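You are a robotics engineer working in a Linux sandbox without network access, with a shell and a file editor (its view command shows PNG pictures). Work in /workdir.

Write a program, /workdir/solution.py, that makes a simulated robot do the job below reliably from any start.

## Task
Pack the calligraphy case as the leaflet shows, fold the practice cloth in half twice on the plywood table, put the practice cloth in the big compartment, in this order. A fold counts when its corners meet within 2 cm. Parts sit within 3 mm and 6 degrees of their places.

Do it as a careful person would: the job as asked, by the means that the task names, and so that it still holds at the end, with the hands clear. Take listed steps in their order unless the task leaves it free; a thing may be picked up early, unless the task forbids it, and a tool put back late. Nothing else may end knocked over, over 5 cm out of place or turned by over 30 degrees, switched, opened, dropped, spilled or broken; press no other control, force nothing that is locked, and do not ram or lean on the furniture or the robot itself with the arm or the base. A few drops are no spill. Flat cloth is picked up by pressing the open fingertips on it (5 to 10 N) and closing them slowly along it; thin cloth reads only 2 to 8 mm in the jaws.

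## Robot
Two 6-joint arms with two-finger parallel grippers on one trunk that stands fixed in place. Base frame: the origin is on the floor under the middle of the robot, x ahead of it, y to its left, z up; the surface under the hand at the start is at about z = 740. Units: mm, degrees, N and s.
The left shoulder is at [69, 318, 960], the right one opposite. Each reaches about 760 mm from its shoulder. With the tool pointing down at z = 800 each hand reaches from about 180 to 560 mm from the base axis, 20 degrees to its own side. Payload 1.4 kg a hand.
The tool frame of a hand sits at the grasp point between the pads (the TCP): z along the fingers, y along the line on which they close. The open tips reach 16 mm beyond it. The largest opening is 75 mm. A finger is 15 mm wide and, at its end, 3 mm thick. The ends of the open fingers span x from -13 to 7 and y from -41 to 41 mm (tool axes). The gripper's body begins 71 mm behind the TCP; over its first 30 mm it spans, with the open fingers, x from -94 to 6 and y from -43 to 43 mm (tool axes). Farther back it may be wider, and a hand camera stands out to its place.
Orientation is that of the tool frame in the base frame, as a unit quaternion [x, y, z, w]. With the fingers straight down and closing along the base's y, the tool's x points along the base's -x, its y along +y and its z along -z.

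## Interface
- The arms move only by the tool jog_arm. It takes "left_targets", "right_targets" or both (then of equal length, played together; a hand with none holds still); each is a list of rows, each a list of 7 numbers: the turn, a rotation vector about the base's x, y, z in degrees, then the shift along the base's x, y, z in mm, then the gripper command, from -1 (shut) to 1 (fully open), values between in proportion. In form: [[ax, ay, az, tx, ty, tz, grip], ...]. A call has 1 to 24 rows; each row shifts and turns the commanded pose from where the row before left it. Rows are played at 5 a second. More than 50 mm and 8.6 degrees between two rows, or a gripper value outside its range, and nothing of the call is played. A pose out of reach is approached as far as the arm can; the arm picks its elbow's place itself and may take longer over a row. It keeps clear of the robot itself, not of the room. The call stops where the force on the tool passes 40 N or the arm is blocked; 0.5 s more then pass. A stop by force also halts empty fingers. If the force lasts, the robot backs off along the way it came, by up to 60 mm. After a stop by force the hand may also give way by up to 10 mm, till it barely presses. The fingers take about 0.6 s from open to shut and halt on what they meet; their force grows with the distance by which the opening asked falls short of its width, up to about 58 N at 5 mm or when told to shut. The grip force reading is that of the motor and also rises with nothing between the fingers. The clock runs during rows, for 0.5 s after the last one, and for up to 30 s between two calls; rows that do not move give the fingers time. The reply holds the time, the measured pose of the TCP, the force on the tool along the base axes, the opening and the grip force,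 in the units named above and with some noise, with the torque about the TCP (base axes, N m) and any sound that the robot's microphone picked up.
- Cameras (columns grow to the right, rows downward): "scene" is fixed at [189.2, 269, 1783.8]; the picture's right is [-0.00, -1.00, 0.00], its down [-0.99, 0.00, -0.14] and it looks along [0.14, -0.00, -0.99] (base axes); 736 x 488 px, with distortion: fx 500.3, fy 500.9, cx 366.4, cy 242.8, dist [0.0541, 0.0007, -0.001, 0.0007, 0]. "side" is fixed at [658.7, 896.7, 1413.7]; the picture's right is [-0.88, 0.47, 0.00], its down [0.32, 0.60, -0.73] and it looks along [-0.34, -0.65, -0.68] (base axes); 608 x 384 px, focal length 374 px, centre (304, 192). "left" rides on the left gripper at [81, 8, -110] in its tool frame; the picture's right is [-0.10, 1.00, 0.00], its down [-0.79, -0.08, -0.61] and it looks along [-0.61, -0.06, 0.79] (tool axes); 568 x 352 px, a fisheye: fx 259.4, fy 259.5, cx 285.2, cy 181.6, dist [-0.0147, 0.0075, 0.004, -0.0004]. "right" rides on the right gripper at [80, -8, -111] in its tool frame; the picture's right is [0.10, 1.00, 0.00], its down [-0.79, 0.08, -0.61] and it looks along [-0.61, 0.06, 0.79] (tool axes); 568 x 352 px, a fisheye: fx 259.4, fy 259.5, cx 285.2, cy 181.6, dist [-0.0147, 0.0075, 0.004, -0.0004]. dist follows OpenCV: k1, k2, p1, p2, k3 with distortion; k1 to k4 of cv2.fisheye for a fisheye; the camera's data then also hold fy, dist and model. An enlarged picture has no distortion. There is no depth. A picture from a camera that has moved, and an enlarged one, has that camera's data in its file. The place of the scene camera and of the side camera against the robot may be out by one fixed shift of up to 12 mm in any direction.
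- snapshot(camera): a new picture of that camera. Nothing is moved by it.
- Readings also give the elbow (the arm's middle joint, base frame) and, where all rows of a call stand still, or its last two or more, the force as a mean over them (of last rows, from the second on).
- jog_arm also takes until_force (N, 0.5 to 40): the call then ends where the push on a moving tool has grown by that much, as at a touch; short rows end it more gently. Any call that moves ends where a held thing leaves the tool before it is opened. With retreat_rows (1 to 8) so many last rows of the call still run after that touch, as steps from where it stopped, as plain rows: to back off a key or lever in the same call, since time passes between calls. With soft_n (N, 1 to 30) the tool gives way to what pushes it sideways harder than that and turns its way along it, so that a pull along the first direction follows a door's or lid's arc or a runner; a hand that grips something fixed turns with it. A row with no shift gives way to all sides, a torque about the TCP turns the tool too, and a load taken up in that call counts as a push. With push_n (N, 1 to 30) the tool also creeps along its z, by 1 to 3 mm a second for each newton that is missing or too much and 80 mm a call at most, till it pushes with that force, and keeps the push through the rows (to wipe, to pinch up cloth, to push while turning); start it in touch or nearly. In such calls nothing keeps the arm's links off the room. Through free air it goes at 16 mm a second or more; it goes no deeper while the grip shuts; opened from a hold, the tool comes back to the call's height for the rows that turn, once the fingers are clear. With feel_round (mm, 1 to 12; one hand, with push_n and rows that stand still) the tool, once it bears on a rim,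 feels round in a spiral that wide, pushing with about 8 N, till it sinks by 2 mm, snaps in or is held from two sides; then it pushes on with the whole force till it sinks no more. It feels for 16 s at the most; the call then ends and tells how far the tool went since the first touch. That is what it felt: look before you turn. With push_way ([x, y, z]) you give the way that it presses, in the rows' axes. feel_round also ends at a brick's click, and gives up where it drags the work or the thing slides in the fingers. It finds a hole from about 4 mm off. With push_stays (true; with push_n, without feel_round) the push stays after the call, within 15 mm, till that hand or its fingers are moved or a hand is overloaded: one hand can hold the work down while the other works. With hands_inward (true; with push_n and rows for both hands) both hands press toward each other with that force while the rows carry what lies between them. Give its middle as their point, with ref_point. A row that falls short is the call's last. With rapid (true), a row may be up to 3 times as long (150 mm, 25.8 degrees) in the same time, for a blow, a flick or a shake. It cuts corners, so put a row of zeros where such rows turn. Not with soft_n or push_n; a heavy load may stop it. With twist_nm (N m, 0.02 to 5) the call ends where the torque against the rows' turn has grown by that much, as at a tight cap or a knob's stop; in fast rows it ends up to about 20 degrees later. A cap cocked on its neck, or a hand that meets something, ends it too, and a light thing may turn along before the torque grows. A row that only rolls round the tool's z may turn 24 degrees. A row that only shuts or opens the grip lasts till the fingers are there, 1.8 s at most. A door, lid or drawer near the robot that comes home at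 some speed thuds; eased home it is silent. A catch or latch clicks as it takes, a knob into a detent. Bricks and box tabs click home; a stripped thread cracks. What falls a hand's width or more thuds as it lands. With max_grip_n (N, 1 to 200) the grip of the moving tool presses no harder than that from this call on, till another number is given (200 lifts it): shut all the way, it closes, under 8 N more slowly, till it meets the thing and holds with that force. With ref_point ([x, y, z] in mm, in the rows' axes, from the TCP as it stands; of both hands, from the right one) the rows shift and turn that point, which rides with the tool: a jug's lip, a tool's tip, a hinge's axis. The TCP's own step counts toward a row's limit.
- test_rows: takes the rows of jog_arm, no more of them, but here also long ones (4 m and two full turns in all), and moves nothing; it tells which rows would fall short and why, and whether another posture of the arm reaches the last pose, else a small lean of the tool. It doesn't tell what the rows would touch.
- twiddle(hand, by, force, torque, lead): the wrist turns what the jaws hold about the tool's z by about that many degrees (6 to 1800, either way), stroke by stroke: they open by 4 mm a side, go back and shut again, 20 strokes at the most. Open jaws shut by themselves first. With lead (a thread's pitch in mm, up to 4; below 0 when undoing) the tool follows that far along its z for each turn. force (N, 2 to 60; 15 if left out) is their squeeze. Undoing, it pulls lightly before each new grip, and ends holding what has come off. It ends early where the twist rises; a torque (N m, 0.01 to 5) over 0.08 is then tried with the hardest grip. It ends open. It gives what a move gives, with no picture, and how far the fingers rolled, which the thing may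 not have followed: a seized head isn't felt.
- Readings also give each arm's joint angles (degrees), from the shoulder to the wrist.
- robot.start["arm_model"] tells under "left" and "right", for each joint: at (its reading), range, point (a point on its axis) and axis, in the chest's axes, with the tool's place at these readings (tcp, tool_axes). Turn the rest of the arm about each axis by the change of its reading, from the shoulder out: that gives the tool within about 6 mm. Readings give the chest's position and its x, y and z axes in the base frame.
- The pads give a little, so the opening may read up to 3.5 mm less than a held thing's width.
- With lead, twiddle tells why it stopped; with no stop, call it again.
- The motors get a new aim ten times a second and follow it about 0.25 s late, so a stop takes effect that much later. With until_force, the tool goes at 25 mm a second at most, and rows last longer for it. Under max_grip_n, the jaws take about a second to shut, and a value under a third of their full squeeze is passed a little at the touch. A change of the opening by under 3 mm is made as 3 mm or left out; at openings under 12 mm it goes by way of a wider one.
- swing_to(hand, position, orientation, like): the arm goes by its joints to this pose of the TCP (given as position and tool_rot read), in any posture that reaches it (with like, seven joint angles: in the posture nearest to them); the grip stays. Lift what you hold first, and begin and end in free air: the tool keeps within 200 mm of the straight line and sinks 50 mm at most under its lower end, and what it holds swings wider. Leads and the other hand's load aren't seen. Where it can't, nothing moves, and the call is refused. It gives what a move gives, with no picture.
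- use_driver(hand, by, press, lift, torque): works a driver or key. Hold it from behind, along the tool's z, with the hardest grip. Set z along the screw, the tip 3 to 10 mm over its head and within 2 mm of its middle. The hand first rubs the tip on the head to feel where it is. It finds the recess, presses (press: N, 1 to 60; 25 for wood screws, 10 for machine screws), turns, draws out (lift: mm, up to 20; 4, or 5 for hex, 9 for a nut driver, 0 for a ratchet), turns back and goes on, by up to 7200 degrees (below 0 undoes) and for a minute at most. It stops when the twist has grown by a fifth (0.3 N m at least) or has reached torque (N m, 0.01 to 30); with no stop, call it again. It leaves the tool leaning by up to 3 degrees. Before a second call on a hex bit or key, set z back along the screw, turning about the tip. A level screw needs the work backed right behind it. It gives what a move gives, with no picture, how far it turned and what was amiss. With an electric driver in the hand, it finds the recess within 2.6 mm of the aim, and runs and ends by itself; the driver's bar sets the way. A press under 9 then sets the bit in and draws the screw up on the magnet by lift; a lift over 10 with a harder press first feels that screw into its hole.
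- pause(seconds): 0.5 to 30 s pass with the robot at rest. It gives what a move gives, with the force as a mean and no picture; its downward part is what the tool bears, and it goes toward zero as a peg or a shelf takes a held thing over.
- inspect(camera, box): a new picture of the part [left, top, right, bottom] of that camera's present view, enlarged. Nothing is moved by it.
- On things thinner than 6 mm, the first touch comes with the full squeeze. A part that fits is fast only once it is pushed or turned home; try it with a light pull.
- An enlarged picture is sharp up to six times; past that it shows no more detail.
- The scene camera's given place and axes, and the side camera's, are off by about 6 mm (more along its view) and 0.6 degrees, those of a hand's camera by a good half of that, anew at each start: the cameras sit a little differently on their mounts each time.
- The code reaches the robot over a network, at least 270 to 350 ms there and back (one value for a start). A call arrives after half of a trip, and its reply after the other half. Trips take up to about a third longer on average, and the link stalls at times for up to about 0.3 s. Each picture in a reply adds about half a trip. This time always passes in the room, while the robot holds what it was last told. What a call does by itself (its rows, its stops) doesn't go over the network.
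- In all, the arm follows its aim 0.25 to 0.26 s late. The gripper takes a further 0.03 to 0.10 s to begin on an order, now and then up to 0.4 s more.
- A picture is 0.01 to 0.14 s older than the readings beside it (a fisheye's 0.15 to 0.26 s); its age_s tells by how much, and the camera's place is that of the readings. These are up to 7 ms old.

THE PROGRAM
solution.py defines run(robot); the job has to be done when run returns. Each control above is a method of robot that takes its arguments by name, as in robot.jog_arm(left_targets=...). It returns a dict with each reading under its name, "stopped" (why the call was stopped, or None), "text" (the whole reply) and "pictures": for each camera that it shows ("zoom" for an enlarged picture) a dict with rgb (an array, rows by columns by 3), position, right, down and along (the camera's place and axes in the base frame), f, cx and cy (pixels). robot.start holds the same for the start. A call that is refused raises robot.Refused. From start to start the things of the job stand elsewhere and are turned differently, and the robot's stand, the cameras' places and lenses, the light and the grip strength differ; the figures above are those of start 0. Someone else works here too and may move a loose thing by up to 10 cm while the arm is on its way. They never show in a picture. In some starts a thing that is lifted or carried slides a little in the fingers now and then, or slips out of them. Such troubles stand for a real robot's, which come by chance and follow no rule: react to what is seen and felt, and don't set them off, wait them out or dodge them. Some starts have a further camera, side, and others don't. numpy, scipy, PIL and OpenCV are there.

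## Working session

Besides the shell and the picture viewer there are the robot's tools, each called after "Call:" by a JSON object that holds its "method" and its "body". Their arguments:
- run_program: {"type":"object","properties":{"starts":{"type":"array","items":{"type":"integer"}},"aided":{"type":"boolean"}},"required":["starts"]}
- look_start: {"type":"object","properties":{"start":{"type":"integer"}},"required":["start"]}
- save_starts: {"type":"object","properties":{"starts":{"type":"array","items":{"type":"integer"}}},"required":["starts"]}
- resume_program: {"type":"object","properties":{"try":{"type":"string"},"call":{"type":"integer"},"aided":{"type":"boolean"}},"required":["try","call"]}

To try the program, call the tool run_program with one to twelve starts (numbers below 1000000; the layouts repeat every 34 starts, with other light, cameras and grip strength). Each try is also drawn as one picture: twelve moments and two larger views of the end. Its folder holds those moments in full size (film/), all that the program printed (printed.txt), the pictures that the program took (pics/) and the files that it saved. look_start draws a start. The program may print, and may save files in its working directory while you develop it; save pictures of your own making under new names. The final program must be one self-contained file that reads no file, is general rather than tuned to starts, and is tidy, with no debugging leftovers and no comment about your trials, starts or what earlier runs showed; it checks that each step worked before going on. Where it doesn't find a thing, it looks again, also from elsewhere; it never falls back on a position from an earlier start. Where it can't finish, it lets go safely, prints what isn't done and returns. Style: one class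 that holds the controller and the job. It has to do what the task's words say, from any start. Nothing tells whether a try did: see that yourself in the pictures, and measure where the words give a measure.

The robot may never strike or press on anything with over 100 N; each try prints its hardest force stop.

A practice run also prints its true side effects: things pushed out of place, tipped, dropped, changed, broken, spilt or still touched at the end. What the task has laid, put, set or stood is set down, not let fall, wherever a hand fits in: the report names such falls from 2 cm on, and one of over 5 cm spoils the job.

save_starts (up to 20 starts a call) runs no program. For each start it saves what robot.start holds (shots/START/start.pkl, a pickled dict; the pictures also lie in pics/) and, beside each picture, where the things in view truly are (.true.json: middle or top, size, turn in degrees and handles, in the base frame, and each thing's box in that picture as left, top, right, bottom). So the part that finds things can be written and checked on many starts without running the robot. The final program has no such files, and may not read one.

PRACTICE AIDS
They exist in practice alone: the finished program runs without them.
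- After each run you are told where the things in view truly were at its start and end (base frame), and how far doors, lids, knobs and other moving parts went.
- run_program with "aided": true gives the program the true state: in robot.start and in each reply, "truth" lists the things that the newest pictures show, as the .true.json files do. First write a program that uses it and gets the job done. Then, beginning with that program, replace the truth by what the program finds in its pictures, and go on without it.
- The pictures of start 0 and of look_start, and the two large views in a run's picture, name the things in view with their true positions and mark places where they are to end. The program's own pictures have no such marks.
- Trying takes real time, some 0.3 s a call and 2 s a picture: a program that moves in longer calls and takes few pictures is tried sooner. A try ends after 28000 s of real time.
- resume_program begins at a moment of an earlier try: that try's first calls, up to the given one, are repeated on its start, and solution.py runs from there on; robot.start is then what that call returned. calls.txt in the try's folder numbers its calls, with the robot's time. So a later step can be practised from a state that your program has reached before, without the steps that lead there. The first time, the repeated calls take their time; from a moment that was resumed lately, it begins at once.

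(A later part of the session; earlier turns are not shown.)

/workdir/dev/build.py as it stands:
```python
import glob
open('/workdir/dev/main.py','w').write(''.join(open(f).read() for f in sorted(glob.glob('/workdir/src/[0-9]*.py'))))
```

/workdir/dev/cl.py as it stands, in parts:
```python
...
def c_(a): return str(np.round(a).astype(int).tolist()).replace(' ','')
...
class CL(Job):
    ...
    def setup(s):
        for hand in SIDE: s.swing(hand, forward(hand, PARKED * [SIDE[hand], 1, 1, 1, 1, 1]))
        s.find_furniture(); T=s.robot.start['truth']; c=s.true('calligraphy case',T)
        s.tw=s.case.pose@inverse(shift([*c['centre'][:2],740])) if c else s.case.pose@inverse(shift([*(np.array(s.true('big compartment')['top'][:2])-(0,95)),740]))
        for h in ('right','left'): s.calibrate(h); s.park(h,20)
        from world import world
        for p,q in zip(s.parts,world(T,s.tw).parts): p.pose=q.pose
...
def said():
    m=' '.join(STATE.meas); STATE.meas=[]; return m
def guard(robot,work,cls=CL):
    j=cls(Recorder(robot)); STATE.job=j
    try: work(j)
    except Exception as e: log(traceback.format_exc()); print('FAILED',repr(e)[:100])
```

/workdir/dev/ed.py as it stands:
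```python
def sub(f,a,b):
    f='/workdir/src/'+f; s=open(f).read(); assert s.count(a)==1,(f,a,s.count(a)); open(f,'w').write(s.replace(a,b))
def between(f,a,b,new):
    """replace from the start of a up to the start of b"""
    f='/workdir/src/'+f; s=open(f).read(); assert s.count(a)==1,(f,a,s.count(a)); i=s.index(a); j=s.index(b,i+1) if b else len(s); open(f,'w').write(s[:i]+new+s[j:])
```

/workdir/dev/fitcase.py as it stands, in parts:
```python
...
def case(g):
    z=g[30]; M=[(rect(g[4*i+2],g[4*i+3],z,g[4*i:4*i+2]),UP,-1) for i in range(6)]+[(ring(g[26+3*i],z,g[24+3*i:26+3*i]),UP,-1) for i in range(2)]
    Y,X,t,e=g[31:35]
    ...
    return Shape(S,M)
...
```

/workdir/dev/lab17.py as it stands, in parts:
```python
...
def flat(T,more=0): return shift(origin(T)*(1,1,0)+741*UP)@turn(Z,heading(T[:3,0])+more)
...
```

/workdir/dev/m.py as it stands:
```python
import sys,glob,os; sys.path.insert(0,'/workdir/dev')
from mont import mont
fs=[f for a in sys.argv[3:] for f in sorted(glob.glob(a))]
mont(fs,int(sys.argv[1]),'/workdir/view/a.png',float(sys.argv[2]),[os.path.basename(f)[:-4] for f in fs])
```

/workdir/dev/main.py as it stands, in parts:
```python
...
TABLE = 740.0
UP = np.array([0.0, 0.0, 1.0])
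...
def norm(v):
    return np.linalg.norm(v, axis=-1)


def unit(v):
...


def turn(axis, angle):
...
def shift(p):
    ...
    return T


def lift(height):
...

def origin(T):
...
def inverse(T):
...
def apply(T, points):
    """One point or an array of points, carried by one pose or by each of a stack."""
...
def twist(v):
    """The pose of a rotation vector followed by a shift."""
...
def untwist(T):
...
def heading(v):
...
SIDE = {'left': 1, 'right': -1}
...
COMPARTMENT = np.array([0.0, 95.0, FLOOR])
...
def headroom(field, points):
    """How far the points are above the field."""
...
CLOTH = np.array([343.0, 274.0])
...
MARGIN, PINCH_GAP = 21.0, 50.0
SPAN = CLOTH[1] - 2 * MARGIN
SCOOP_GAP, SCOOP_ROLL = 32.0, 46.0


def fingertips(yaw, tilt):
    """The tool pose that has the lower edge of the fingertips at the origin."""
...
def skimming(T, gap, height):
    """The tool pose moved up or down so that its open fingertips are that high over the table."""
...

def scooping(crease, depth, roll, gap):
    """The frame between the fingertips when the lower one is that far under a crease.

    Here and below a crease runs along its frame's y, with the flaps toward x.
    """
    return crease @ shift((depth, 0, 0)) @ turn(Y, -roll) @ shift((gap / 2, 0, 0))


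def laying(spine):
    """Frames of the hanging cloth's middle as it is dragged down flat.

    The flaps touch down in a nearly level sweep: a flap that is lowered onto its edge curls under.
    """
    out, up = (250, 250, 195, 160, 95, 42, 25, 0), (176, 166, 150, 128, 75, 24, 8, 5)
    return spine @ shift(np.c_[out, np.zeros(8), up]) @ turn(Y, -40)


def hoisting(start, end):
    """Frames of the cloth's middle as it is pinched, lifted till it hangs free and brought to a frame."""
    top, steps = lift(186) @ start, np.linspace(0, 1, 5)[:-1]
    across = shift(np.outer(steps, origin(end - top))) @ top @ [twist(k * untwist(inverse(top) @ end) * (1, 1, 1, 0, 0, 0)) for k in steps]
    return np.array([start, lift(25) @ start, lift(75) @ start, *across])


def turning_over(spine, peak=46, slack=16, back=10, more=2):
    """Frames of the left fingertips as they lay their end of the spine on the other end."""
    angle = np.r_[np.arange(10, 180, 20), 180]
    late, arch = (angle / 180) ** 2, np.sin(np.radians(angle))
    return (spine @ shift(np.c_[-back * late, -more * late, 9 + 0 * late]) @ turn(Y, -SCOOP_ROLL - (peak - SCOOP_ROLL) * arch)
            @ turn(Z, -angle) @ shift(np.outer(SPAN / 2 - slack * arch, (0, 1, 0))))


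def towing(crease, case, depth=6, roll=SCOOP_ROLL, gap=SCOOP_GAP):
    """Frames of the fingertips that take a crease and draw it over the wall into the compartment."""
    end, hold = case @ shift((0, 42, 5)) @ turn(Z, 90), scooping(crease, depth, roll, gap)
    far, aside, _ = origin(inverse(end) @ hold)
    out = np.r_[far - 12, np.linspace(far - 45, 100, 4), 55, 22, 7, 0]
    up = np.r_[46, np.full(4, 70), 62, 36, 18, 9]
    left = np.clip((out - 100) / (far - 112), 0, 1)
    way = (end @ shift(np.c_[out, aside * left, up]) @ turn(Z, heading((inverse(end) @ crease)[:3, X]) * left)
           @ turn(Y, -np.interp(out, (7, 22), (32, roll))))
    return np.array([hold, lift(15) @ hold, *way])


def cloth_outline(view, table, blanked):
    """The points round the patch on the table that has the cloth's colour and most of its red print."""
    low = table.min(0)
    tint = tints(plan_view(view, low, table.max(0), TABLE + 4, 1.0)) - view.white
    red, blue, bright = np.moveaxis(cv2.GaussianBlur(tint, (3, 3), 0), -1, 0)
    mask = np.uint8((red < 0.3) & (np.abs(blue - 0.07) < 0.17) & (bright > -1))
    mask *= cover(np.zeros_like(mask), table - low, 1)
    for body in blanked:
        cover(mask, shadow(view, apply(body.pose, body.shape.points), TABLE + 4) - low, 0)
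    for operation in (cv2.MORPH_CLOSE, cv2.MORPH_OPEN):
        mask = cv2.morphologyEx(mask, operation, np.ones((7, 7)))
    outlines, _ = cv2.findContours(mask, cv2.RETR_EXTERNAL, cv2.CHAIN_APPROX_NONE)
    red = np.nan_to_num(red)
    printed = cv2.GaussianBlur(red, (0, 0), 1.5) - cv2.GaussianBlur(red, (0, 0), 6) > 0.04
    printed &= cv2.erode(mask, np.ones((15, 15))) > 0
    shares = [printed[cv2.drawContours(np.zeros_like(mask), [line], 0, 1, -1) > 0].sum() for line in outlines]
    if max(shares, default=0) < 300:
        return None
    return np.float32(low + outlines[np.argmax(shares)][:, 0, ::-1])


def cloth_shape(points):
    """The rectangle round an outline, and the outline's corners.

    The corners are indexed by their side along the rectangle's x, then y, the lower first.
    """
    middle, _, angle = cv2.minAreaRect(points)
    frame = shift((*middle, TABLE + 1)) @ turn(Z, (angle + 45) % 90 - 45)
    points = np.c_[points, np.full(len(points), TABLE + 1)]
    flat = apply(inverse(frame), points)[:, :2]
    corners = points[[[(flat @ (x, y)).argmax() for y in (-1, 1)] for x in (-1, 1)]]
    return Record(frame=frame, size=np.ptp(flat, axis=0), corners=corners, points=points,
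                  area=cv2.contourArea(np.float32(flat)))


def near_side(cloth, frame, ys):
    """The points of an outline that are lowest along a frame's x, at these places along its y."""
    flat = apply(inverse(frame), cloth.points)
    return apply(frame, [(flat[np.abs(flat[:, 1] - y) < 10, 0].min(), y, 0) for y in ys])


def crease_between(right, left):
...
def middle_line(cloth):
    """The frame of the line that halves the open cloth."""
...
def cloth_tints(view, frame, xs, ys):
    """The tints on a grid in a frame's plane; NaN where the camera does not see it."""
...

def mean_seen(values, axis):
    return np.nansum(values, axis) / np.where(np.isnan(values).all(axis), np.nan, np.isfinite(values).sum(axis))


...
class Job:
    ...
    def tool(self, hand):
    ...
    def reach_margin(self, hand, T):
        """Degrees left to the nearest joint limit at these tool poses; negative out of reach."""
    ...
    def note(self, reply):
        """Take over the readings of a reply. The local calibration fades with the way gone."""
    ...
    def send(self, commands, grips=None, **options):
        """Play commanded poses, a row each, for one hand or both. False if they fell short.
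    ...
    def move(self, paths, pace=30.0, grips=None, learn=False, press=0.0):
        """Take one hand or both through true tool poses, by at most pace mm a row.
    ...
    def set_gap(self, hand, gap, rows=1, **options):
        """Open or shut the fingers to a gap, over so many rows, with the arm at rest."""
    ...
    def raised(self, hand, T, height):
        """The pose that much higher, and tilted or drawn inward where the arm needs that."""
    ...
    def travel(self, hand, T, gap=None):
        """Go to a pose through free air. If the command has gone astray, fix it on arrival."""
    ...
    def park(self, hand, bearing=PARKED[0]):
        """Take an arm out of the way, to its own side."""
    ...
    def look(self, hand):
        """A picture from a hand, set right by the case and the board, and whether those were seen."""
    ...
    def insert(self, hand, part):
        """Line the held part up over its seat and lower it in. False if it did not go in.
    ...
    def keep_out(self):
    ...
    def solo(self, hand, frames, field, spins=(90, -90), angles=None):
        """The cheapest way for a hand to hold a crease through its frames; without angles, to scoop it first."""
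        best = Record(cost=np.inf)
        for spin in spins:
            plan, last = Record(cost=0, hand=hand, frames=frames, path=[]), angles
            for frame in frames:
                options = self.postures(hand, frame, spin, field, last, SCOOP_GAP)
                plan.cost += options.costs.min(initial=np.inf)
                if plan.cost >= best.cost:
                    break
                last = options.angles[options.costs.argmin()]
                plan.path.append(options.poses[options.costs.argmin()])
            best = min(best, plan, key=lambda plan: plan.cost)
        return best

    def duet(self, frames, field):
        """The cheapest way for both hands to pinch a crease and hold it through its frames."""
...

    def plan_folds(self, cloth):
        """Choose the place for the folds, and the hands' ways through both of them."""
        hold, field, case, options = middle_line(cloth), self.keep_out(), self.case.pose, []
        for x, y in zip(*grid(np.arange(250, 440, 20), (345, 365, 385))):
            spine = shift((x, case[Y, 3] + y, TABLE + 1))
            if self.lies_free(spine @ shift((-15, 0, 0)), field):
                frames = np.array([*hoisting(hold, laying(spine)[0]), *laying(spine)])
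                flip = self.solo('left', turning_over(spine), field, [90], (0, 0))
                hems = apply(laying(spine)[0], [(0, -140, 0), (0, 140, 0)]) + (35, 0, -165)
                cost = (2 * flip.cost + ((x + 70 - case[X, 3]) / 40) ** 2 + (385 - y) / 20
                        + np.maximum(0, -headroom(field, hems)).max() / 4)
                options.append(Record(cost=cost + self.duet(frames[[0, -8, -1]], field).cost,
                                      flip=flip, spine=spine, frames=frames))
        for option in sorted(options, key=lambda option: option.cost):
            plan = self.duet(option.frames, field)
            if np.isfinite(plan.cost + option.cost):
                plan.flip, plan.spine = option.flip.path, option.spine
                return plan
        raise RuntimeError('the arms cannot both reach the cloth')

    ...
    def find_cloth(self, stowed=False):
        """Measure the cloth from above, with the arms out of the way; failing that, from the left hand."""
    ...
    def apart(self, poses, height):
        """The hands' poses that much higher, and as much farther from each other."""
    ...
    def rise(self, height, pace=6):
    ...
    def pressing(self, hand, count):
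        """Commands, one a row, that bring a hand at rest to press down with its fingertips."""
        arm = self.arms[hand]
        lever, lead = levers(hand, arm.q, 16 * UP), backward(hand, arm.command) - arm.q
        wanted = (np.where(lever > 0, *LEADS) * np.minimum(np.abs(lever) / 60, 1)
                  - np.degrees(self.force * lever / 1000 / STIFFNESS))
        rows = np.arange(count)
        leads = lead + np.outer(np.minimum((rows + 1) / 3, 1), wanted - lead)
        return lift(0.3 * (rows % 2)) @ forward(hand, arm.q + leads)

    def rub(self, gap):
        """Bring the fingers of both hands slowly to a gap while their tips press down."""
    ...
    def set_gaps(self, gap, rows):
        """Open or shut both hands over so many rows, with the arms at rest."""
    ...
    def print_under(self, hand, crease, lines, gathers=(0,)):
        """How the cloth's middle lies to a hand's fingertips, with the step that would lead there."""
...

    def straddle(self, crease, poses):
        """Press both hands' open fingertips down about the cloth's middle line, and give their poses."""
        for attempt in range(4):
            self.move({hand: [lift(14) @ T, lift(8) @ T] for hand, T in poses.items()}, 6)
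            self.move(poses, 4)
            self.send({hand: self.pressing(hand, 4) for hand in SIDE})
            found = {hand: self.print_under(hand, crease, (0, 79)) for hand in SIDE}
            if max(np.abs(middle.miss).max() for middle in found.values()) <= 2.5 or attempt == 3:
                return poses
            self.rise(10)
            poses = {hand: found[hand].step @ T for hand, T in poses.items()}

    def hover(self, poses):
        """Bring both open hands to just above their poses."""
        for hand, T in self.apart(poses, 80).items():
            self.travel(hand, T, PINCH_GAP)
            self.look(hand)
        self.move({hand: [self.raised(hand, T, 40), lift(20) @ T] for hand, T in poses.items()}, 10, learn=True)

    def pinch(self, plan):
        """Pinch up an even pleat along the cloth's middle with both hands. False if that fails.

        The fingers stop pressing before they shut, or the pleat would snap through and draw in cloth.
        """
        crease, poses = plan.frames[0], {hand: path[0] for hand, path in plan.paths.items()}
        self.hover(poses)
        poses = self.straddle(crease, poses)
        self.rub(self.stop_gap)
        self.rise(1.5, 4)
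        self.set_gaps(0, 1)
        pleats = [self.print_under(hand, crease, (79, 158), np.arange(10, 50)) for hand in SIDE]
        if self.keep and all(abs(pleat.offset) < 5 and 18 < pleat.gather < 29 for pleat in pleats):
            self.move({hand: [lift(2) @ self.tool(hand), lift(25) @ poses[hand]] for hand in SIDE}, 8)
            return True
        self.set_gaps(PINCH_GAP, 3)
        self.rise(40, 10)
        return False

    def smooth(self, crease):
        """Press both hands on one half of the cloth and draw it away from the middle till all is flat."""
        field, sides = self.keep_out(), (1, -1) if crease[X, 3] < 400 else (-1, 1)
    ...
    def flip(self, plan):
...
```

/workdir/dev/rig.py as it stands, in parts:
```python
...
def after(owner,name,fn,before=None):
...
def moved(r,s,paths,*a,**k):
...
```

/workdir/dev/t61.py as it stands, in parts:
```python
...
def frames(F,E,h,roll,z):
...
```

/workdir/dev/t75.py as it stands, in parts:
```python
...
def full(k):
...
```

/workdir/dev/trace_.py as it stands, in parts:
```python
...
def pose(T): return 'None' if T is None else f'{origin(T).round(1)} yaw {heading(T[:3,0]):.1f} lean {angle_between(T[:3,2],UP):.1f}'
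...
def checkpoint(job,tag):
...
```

```bash
cd /workdir; cat > /tmp/e1.py <<'E'
import sys; sys.path.insert(0,'/workdir/dev')
from ed import *
f='38_cloth_model.py'
sub(f,"SCOOP_GAP, SCOOP_ROLL = 32.0, 46.0\n","PRESS = 8.0\nSCOOP_GAP, SCOOP_DEPTH, ROLL = 40.0, 18.0, 46.0\n")
between(f,"def scooping(","def laying(",'''def scooping(crease):
    """The frame between the fingertips when the lower one is under a crease.

    Here and below a crease runs along its frame's y, with the flaps toward x.
    """
    return crease @ shift((SCOOP_DEPTH, 0, 0)) @ turn(Y, -ROLL) @ shift((SCOOP_GAP / 2, 0, 0))


''')
between(f,"def hoisting(","def cloth_outline(",'''def hoisting(start, end):
    """Frames of the cloth's middle as it is pinched, lifted till it hangs free and brought to a frame."""
    top, steps = lift(186) @ start, np.linspace(0, 1, 5)[:-1]
    turned = untwist(inverse(top) @ end) * (1, 1, 1, 0, 0, 0)
    across = shift(np.outer(steps, origin(end - top))) @ top @ [twist(k * turned) for k in steps]
    return np.array([start, lift(25) @ start, lift(75) @ start, *across])


def turning_over(spine):
    """Frames of the left fingertips as they lay their end of the spine on the other end.

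    They keep a little toward the flaps, so that the loose corner slides round on the table and is
    only drawn onto the cloth at the last: pushed over cloth it sticks and curls under.
    """
    angle = np.r_[np.arange(10, 180, 20), 180, 180]
    aside = np.outer((angle / 180) ** 2, (6, -5, 3)) + 9 * UP
    aside[-1] = (-5, 2, 9)
    radius = SPAN / 2 - 16 * np.sin(np.radians(angle))
    return spine @ shift(aside) @ turn(Y, -ROLL) @ turn(Z, -angle) @ shift(np.outer(radius, (0, 1, 0)))


def towing(crease, case):
    """Frames of the fingertips that take a crease and draw it over the wall into the compartment."""
    end, hold = case @ shift((0, 50, 5)) @ turn(Z, 90), scooping(crease)
    far, aside, _ = origin(inverse(end) @ hold)
    out = np.r_[far - 12, np.linspace(far - 45, 92, 4), 50, 22, 7, 0]
    up = np.r_[48, np.full(4, 68), 60, 36, 18, 9]
    left = np.clip((out - 92) / (far - 104), 0, 1)
    way = (end @ shift(np.c_[out, aside * left, up]) @ turn(Z, heading((inverse(end) @ crease)[:3, X]) * left)
           @ turn(Y, -np.interp(out, (7, 22), (32, ROLL))))
    return np.array([hold, lift(15) @ hold, *way])


''')
between(f,"def near_side(","def near_side(","") if False else None
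sub(f,"def near_side(cloth",'''def skew(cloth):
    """The angle from the base's x to the cloth's long side."""
    return (heading(cloth.frame[:3, cloth.size.argmax()]) + 90) % 180 - 90


def near_side(cloth''')
sub(f,'''    return Record(frame=frame, size=np.ptp(flat, axis=0), corners=corners, points=points,
                  area=cv2.contourArea(np.float32(flat)))''','''    return Record(frame=frame, size=np.ptp(flat, axis=0), corners=corners, points=points)''')
sub(f,"def mean_seen(",'''def still_there(view, cloth):
    """Whether no plywood shows where the cloth was measured to lie."""
    xs = np.arange(-200, 200, 4.0)
    inside = np.zeros((len(xs), len(xs)), np.uint8)
    cv2.fillPoly(inside, [np.int32((apply(inverse(cloth.frame), cloth.points)[:, 1::-1] - xs[0]) / 4)], 1)
    bare = cv2.erode(inside, np.ones((7, 7))) * (cloth_tints(view, cloth.frame, xs, xs)[..., 1] < -0.08)
    return cv2.morphologyEx(bare, cv2.MORPH_OPEN, np.ones((3, 3))).sum() < 40


def mean_seen(''')
f='70_cloth.py'
sub(f,'''    def plan_folds(self, cloth):''','''    def plan_folds(self):''')
sub(f,"middle_line(cloth), self.keep_out()","middle_line(self.cloth), self.keep_out()")
sub(f,"np.degrees(self.force * lever","np.degrees(PRESS * lever")
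between(f,"    def straddle(",None,'''    def straddle(self, crease, poses):
        """Press both hands' open fingertips down about the cloth's middle line, and give their poses."""
        for attempt in range(4):
            self.move({hand: [lift(14) @ T, lift(8) @ T] for hand, T in poses.items()}, 6)
            self.move(poses, 4)
            self.send({hand: self.pressing(hand, 4) for hand in SIDE})
            found = {hand: self.print_under(hand, crease, (0, 79)) for hand in SIDE}
            better = {hand: found[hand].step @ T for hand, T in poses.items()}
            if (max(np.abs(middle.miss).max() for middle in found.values()) <= 2.5 or attempt == 3
                    or any(self.reach_margin(hand, lift([0, 25]) @ T).min() < -1 for hand, T in better.items())):
                return poses
            self.rise(10)
            poses = better

    def hover(self, poses, gap):
        """Bring open hands to their poses over the cloth. False if that has been moved meanwhile."""
        there = True
        for hand, T in poses.items():
            self.travel(hand, T, gap)
            there &= still_there(self.look(hand), self.cloth)
        return there

    def descend(self, poses):
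        self.move({hand: [self.raised(hand, T, 40), lift(20) @ T] for hand, T in poses.items()}, 10, learn=True)

    def holding(self, *hands):
        """Whether there is cloth between the shut fingers of these hands."""
        return all(self.arms[hand].gap > 1 for hand in hands)

    def pinch(self, crease, poses, most):
        """Pinch up a pleat along the cloth's middle with both hands, and lift it a little.

        False, with the hands off it, if the pleat is uneven or gathers more than the most. The
        fingers stop pressing before they shut, or it would snap through and draw in cloth.
        """
        self.descend(poses)
        poses = self.straddle(crease, poses)
        self.rub(21)
        self.rise(1.5, 4)
        self.set_gaps(0, 1)
        pleats = [self.print_under(hand, crease, (79, 158), np.arange(10, 50)) for hand in SIDE]
        if all(abs(pleat.offset) < 5 and 18 < pleat.gather <= most for pleat in pleats):
            self.move({hand: [lift(2) @ self.tool(hand), lift(25) @ poses[hand]] for hand in SIDE}, 8)
            if self.holding(*SIDE):
                return True
            self.move({hand: lift(3) @ poses[hand] for hand in SIDE}, 8)
        self.set_gaps(PINCH_GAP, 3)
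        self.rise(30, 10)
        return False

    def smooth(self):
        """Press both hands on one half of the cloth and draw it away from the middle till all is flat."""
        field, crease = self.keep_out(), middle_line(self.cloth)
        beyond = apply(crease, [(225, y, 2) for y in (-130, 0, 130)])
        outward = headroom(field, beyond).min() > 0 and crease[X, 3] < self.case.pose[X, 3]
        for side in (1, -1) if outward else (-1, 1):
            plan = self.duet(crease @ shift(np.outer((55, 85, 115), (side, 0, 0))), field)
            if np.isfinite(plan.cost):
                poses = {hand: path[0] for hand, path in plan.paths.items()}
                self.hover(self.apart(poses, 80), PINCH_GAP)
                self.descend(poses)
                self.move(poses, 4, press=5)
                self.move({hand: path[1:] for hand, path in plan.paths.items()}, 10, press=5)
                self.rise(30, 10)
                return

    def let_go(self, hand):
        """Open the fingers and draw them back from the cloth."""
        self.move({hand: lift(5) @ self.tool(hand)}, 6)
        self.set_gap(hand, 20, 3)
        back = lift(6) @ self.tool(hand) @ lift(-28)
        self.move({hand: [back, self.raised(hand, back, 70)]}, 12)

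    def take_up(self):
        """Get the open cloth by its middle with both hands, and give the plan for its folds."""
        for attempt in range(8):
            self.find_cloth()
            if attempt and self.cloth.size[X] < CLOTH[X] - 5:
                self.smooth()
                self.find_cloth()
            plan = self.plan_folds()
            poses = {hand: path[0] for hand, path in plan.paths.items()}
            if self.hover(self.apart(poses, 80), PINCH_GAP) or attempt > 1:
                if self.pinch(plan.frames[0], poses, 24 if attempt < 5 else 30):
                    return plan
        raise RuntimeError('the cloth could not be pinched up evenly')

    def fold(self):
        """Hang the cloth from its middle and drag it down flat; then turn its left half over."""
        plan = self.take_up()
        self.move({hand: path[2:-7] for hand, path in plan.paths.items()}, 18)
        self.note(self.robot.pause(seconds=1.5))
        self.move({hand: path[-7:] for hand, path in plan.paths.items()}, 8)
        if not self.holding(*SIDE):
            raise RuntimeError('the cloth slipped from the fingers')
        self.let_go('right')
        self.park('right', 30)
        self.move({'left': plan.flip[:-2]}, 12)
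        self.move({'left': plan.flip[-2:]}, 5)
        self.let_go('left')
        self.find_cloth()
        self.check_quarter('on the table')

    def check_quarter(self, where):
        if (np.sort(self.cloth.size)[::-1] > CLOTH / 2 + 22).any():
            print(f'The corners of the cloth do not meet {where}.')

    def turn_round(self, angle, goal):
        """Press the left fingertips on the folded cloth, turn it by an angle and slide it to a place.

        False, with the cloth untouched, if that has been moved.
        """
        steps, middle = np.linspace(0, 1, 13), origin(self.cloth.frame)
        places = shift(middle + np.outer(np.minimum(2 * steps, 1), goal - middle) + 3 * UP)
        paths = [places @ turn(Z, spin + angle * steps) @ fingertips(0, 0)
                 for spin in (-90, -75, -105, -120, -60, -135)]
        path = max(paths, key=lambda path: min(self.reach_margin('left', path).min(), 8))
        if not self.hover({'left': self.raised('left', path[0], 60)}, 75):
            return False
        self.move({'left': lift([25, 8]) @ path[0]}, 10)
        self.move({'left': path[0]}, 3, press=5)
        self.move({'left': path[1:]}, 24, press=5)
        self.move({'left': lift([10, 50]) @ self.tool('left')}, 10)
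        return True

    def present(self):
        """Turn the folded cloth's thick crease toward the case."""
        goal = np.array([self.cloth.frame[X, 3], self.case.pose[Y, 3] + 395, TABLE + 1])
        half_turn = 180
        for _ in range(4):
            if self.turn_round(half_turn - skew(self.cloth), goal):
                half_turn = 0
            self.find_cloth()
            if not half_turn and abs(skew(self.cloth)) < 15 and norm(origin(self.cloth.frame) - goal) < 35:
                return
        raise RuntimeError('the folded cloth could not be turned toward the case')

    def scoop(self, plan):
        """Take a crease by its faces, one finger under it and one over it. False if that fails."""
        way = unit(plan.frames[0][:3, X] * (1, 1, 0))
        T = skimming(plan.path[0], SCOOP_GAP, -0.5)
        over, high, low, near, close = (shift(up * UP - back * way) @ T
                                        for back, up in ((48, 0), (44, 25), (40, 12), (36, 5), (27, 1)))
        if not self.hover({'right': self.raised('right', over, 70)}, SCOOP_GAP):
            return False
        self.move({'right': [high, low, near]}, 10, learn=True)
        self.move({'right': [close, T]}, 5)
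        self.set_gap('right', 0, 2)
        if self.holding('right'):
            self.move({'right': [lift(2) @ self.tool('right'), plan.path[1]]}, 8)
            if self.holding('right'):
                return True
            self.move({'right': lift(2) @ T}, 8)
        self.set_gap('right', SCOOP_GAP, 3)
        self.move({'right': [near, self.raised('right', near, 70)]}, 10)
        return False

    def stow(self):
        """Draw the folded cloth into the big compartment by its thick crease."""
        self.present()
        for _ in range(5):
            crease = crease_between(*near_side(self.cloth, self.cloth.frame @ turn(Z, 90), (-40, 40)))
            plan = self.solo('right', towing(crease, self.case.pose), self.keep_out())
            if not np.isfinite(plan.cost):
                raise RuntimeError('the right hand cannot reach the folded cloth')
            if self.scoop(plan):
                break
            self.find_cloth()
        else:
            raise RuntimeError('the folded cloth could not be taken')
        self.move({'right': plan.path[2:]}, 8)
        self.let_go('right')
        self.find_cloth(stowed=True)
        if (np.abs(apply(inverse(self.case.pose), self.cloth.points) - COMPARTMENT)[:, :2] > (126, 94)).any():
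            raise RuntimeError('the cloth lies over the wall of the compartment')
        self.check_quarter('in the compartment')
''')
sub(f,"plan, last = Record(cost=0, hand=hand, frames=frames, path=[]), angles","plan, last = Record(cost=0, frames=frames, path=[]), angles")
E
python /tmp/e1.py && python dev/build.py && grep -n "SCOOP_ROLL\|\.area" dev/main.py; grep -n "x..._in\|" /dev/null; python dev/m.py 3 0.55 'runs/053_start51/x*'; cat runs/053_start51/log.txt | grep "move right" | cut -c1-150
```

```text
[106   224] move right  to [369.   73.  837.2] err [-5.   1.2 -3. ] [-0.8  0.5  0.3] lead [-0.2  0.8  0.7 -1.4  1.2 -0.6] gap 39.4
[108   227] move right  to [368.1  86.9 772.2] err [1.4 2.2 3.6] [ 0.2 -0.2  0.1] lead [ 0.3  1.1 -0.3 -1.4 -0.8 -0.7] gap 39.4
[109   230] move right  to [366.4 112.9 767.2] err [0.3 0.4 1.9] [ 0.1  0.  -0.2] lead [ 0.3  1.2 -0.8  0.8 -0.8 -0.5] gap 39.4
[118   250] move right  to [ 356.  -208.3  767.6] err [-0.2  1.9  0.6] [ 0.4 -0.1 -0.4] lead [-0.5  1.2  0.3 -0.4 -1.2  1.3] gap 7.8
[119   251] move right  to [ 355.8 -206.4  773.2] err [0.2 1.6 1.5] [0.2 0.1 0. ] lead [-0.2 -1.2 -0.5  0.5 -0.2  0.2] gap 7.5
[121   256] move right  to [ 356.5 -220.   875.3] err [-0.2  1.3  2.1] [-0.  -0.1 -0. ] lead [-0.6 -0.9 -0.7  0.6  0.   1. ] gap 20.1
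[123   260] move right  to [ 246.6 -517.2  995.2] err [-0.7  1.3  2.2] [-0.2 -0.  -0.4] lead [-0.4 -0.8 -0.7  0.4 -0.6 -0.2] gap 20.1
```

View /workdir/view/a.png

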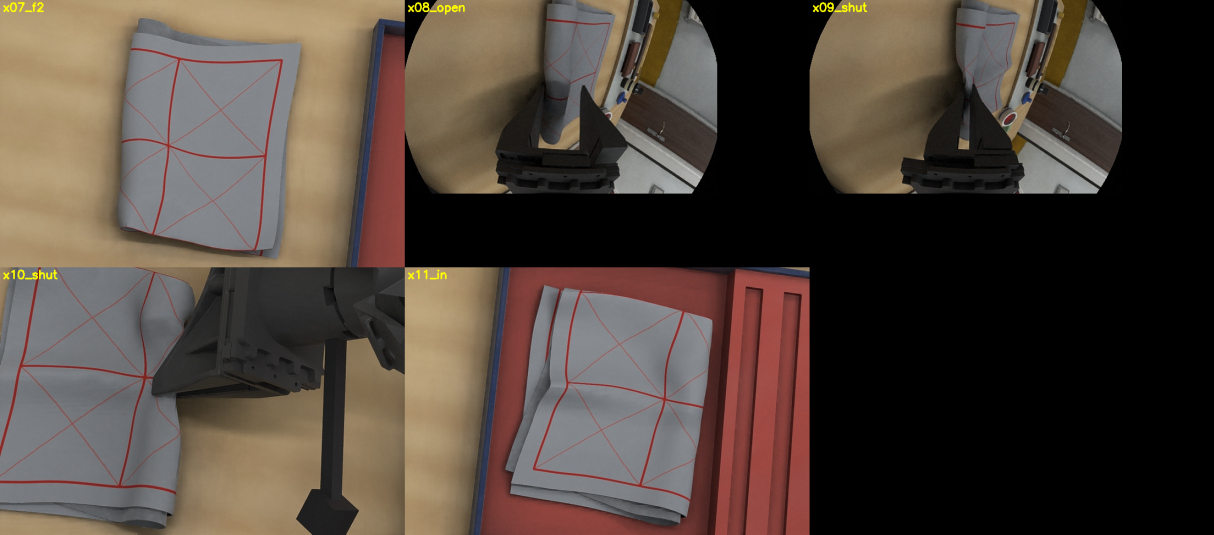

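```bash
cd /workdir; cat > dev/lab31.py <<'E'
from cl import *
after(M,'edge_distance',lambda r,*a:STATE.meas.append(f'e{r}'))
_st=M.still_there
def st(view,cloth):
    r=_st(view,cloth); o=''.join('.' if _st(view,Record(frame=shift(d)@cloth.frame,points=cloth.points+d)) else 'M' for d in np.array([(35,0,0),(-35,0,0),(0,35,0),(0,-35,0)]))
    log('## S'+('' if r else 'MOVED')+o); return r
M.still_there=st
class Cloth:
    """mixin: traces the cloth work"""
    def truec(s):
        t=[x for x in (STATE.truth or []) if x['name']=='practice cloth']; return np.array(t[0]['own_corners']) if t else None
    def d(s,sign=1):
        C=s.truec(); return '' if C is None else c_(sign*(C[[0,2,1]]-C[3])[:,:2])+f's{norm(C[:,None]-C).max():.0f}'
    def keep(s,tag,view=None): cv2.imwrite(f'x{s.shots:02d}_{tag}.png',(view or STATE.scene).picture['rgb'][:,:,::-1]); s.shots+=1
    def scene_view(s,*a):
        v=super().scene_view(*a); STATE.scene=v; return v
    def pinch(s,*a):
        ok=super().pinch(*a); m=[x.split('(')[0] for x in said().split()]
        log('## P',len(m)//4-1,*m[-8:-4],'|',*m[-4::2],ok); return ok
    def smooth(s): super().smooth(); log('## smooth')
    def find_cloth(s,*a,**k):
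        super().find_cloth(*a,**k); s.keep('cloth'); log('## C',c_(s.cloth.size),c_(origin(s.cloth.frame)[:2]),'%.0f'%skew(s.cloth),s.d(-1 if getattr(s,'turned',0) else 1) if s.cloth.size.max()<230 else '')
    def turn_round(s,*a): r=super().turn_round(*a); s.turned=1; return r
    def scoop(s,plan): r=super().scoop(plan); log('## sc',r,s.arms['right'].gap,s.d(-1)); return r
    def let_go(s,hand):
        super().let_go(hand); C=s.truec()
        if hand=='right' and not getattr(s,'turned',0) and C is not None: log('## f1',c_(C[0,:2]-C[3,:2]),c_(C[1,:2]-C[2,:2]))
class L31(Cloth,CL): pass
def work(j): j.setup(); j.fold(); checkpoint(j,'stow'); j.stow()
def run(robot): guard(robot,work,L31)
E
cat > solution.py <<'E'
import sys; sys.path.insert(0,'/workdir/dev')
from lab31 import *
E
python -c "import sys; sys.path.insert(0,'dev'); import lab31"
```

```text
(no output)
```

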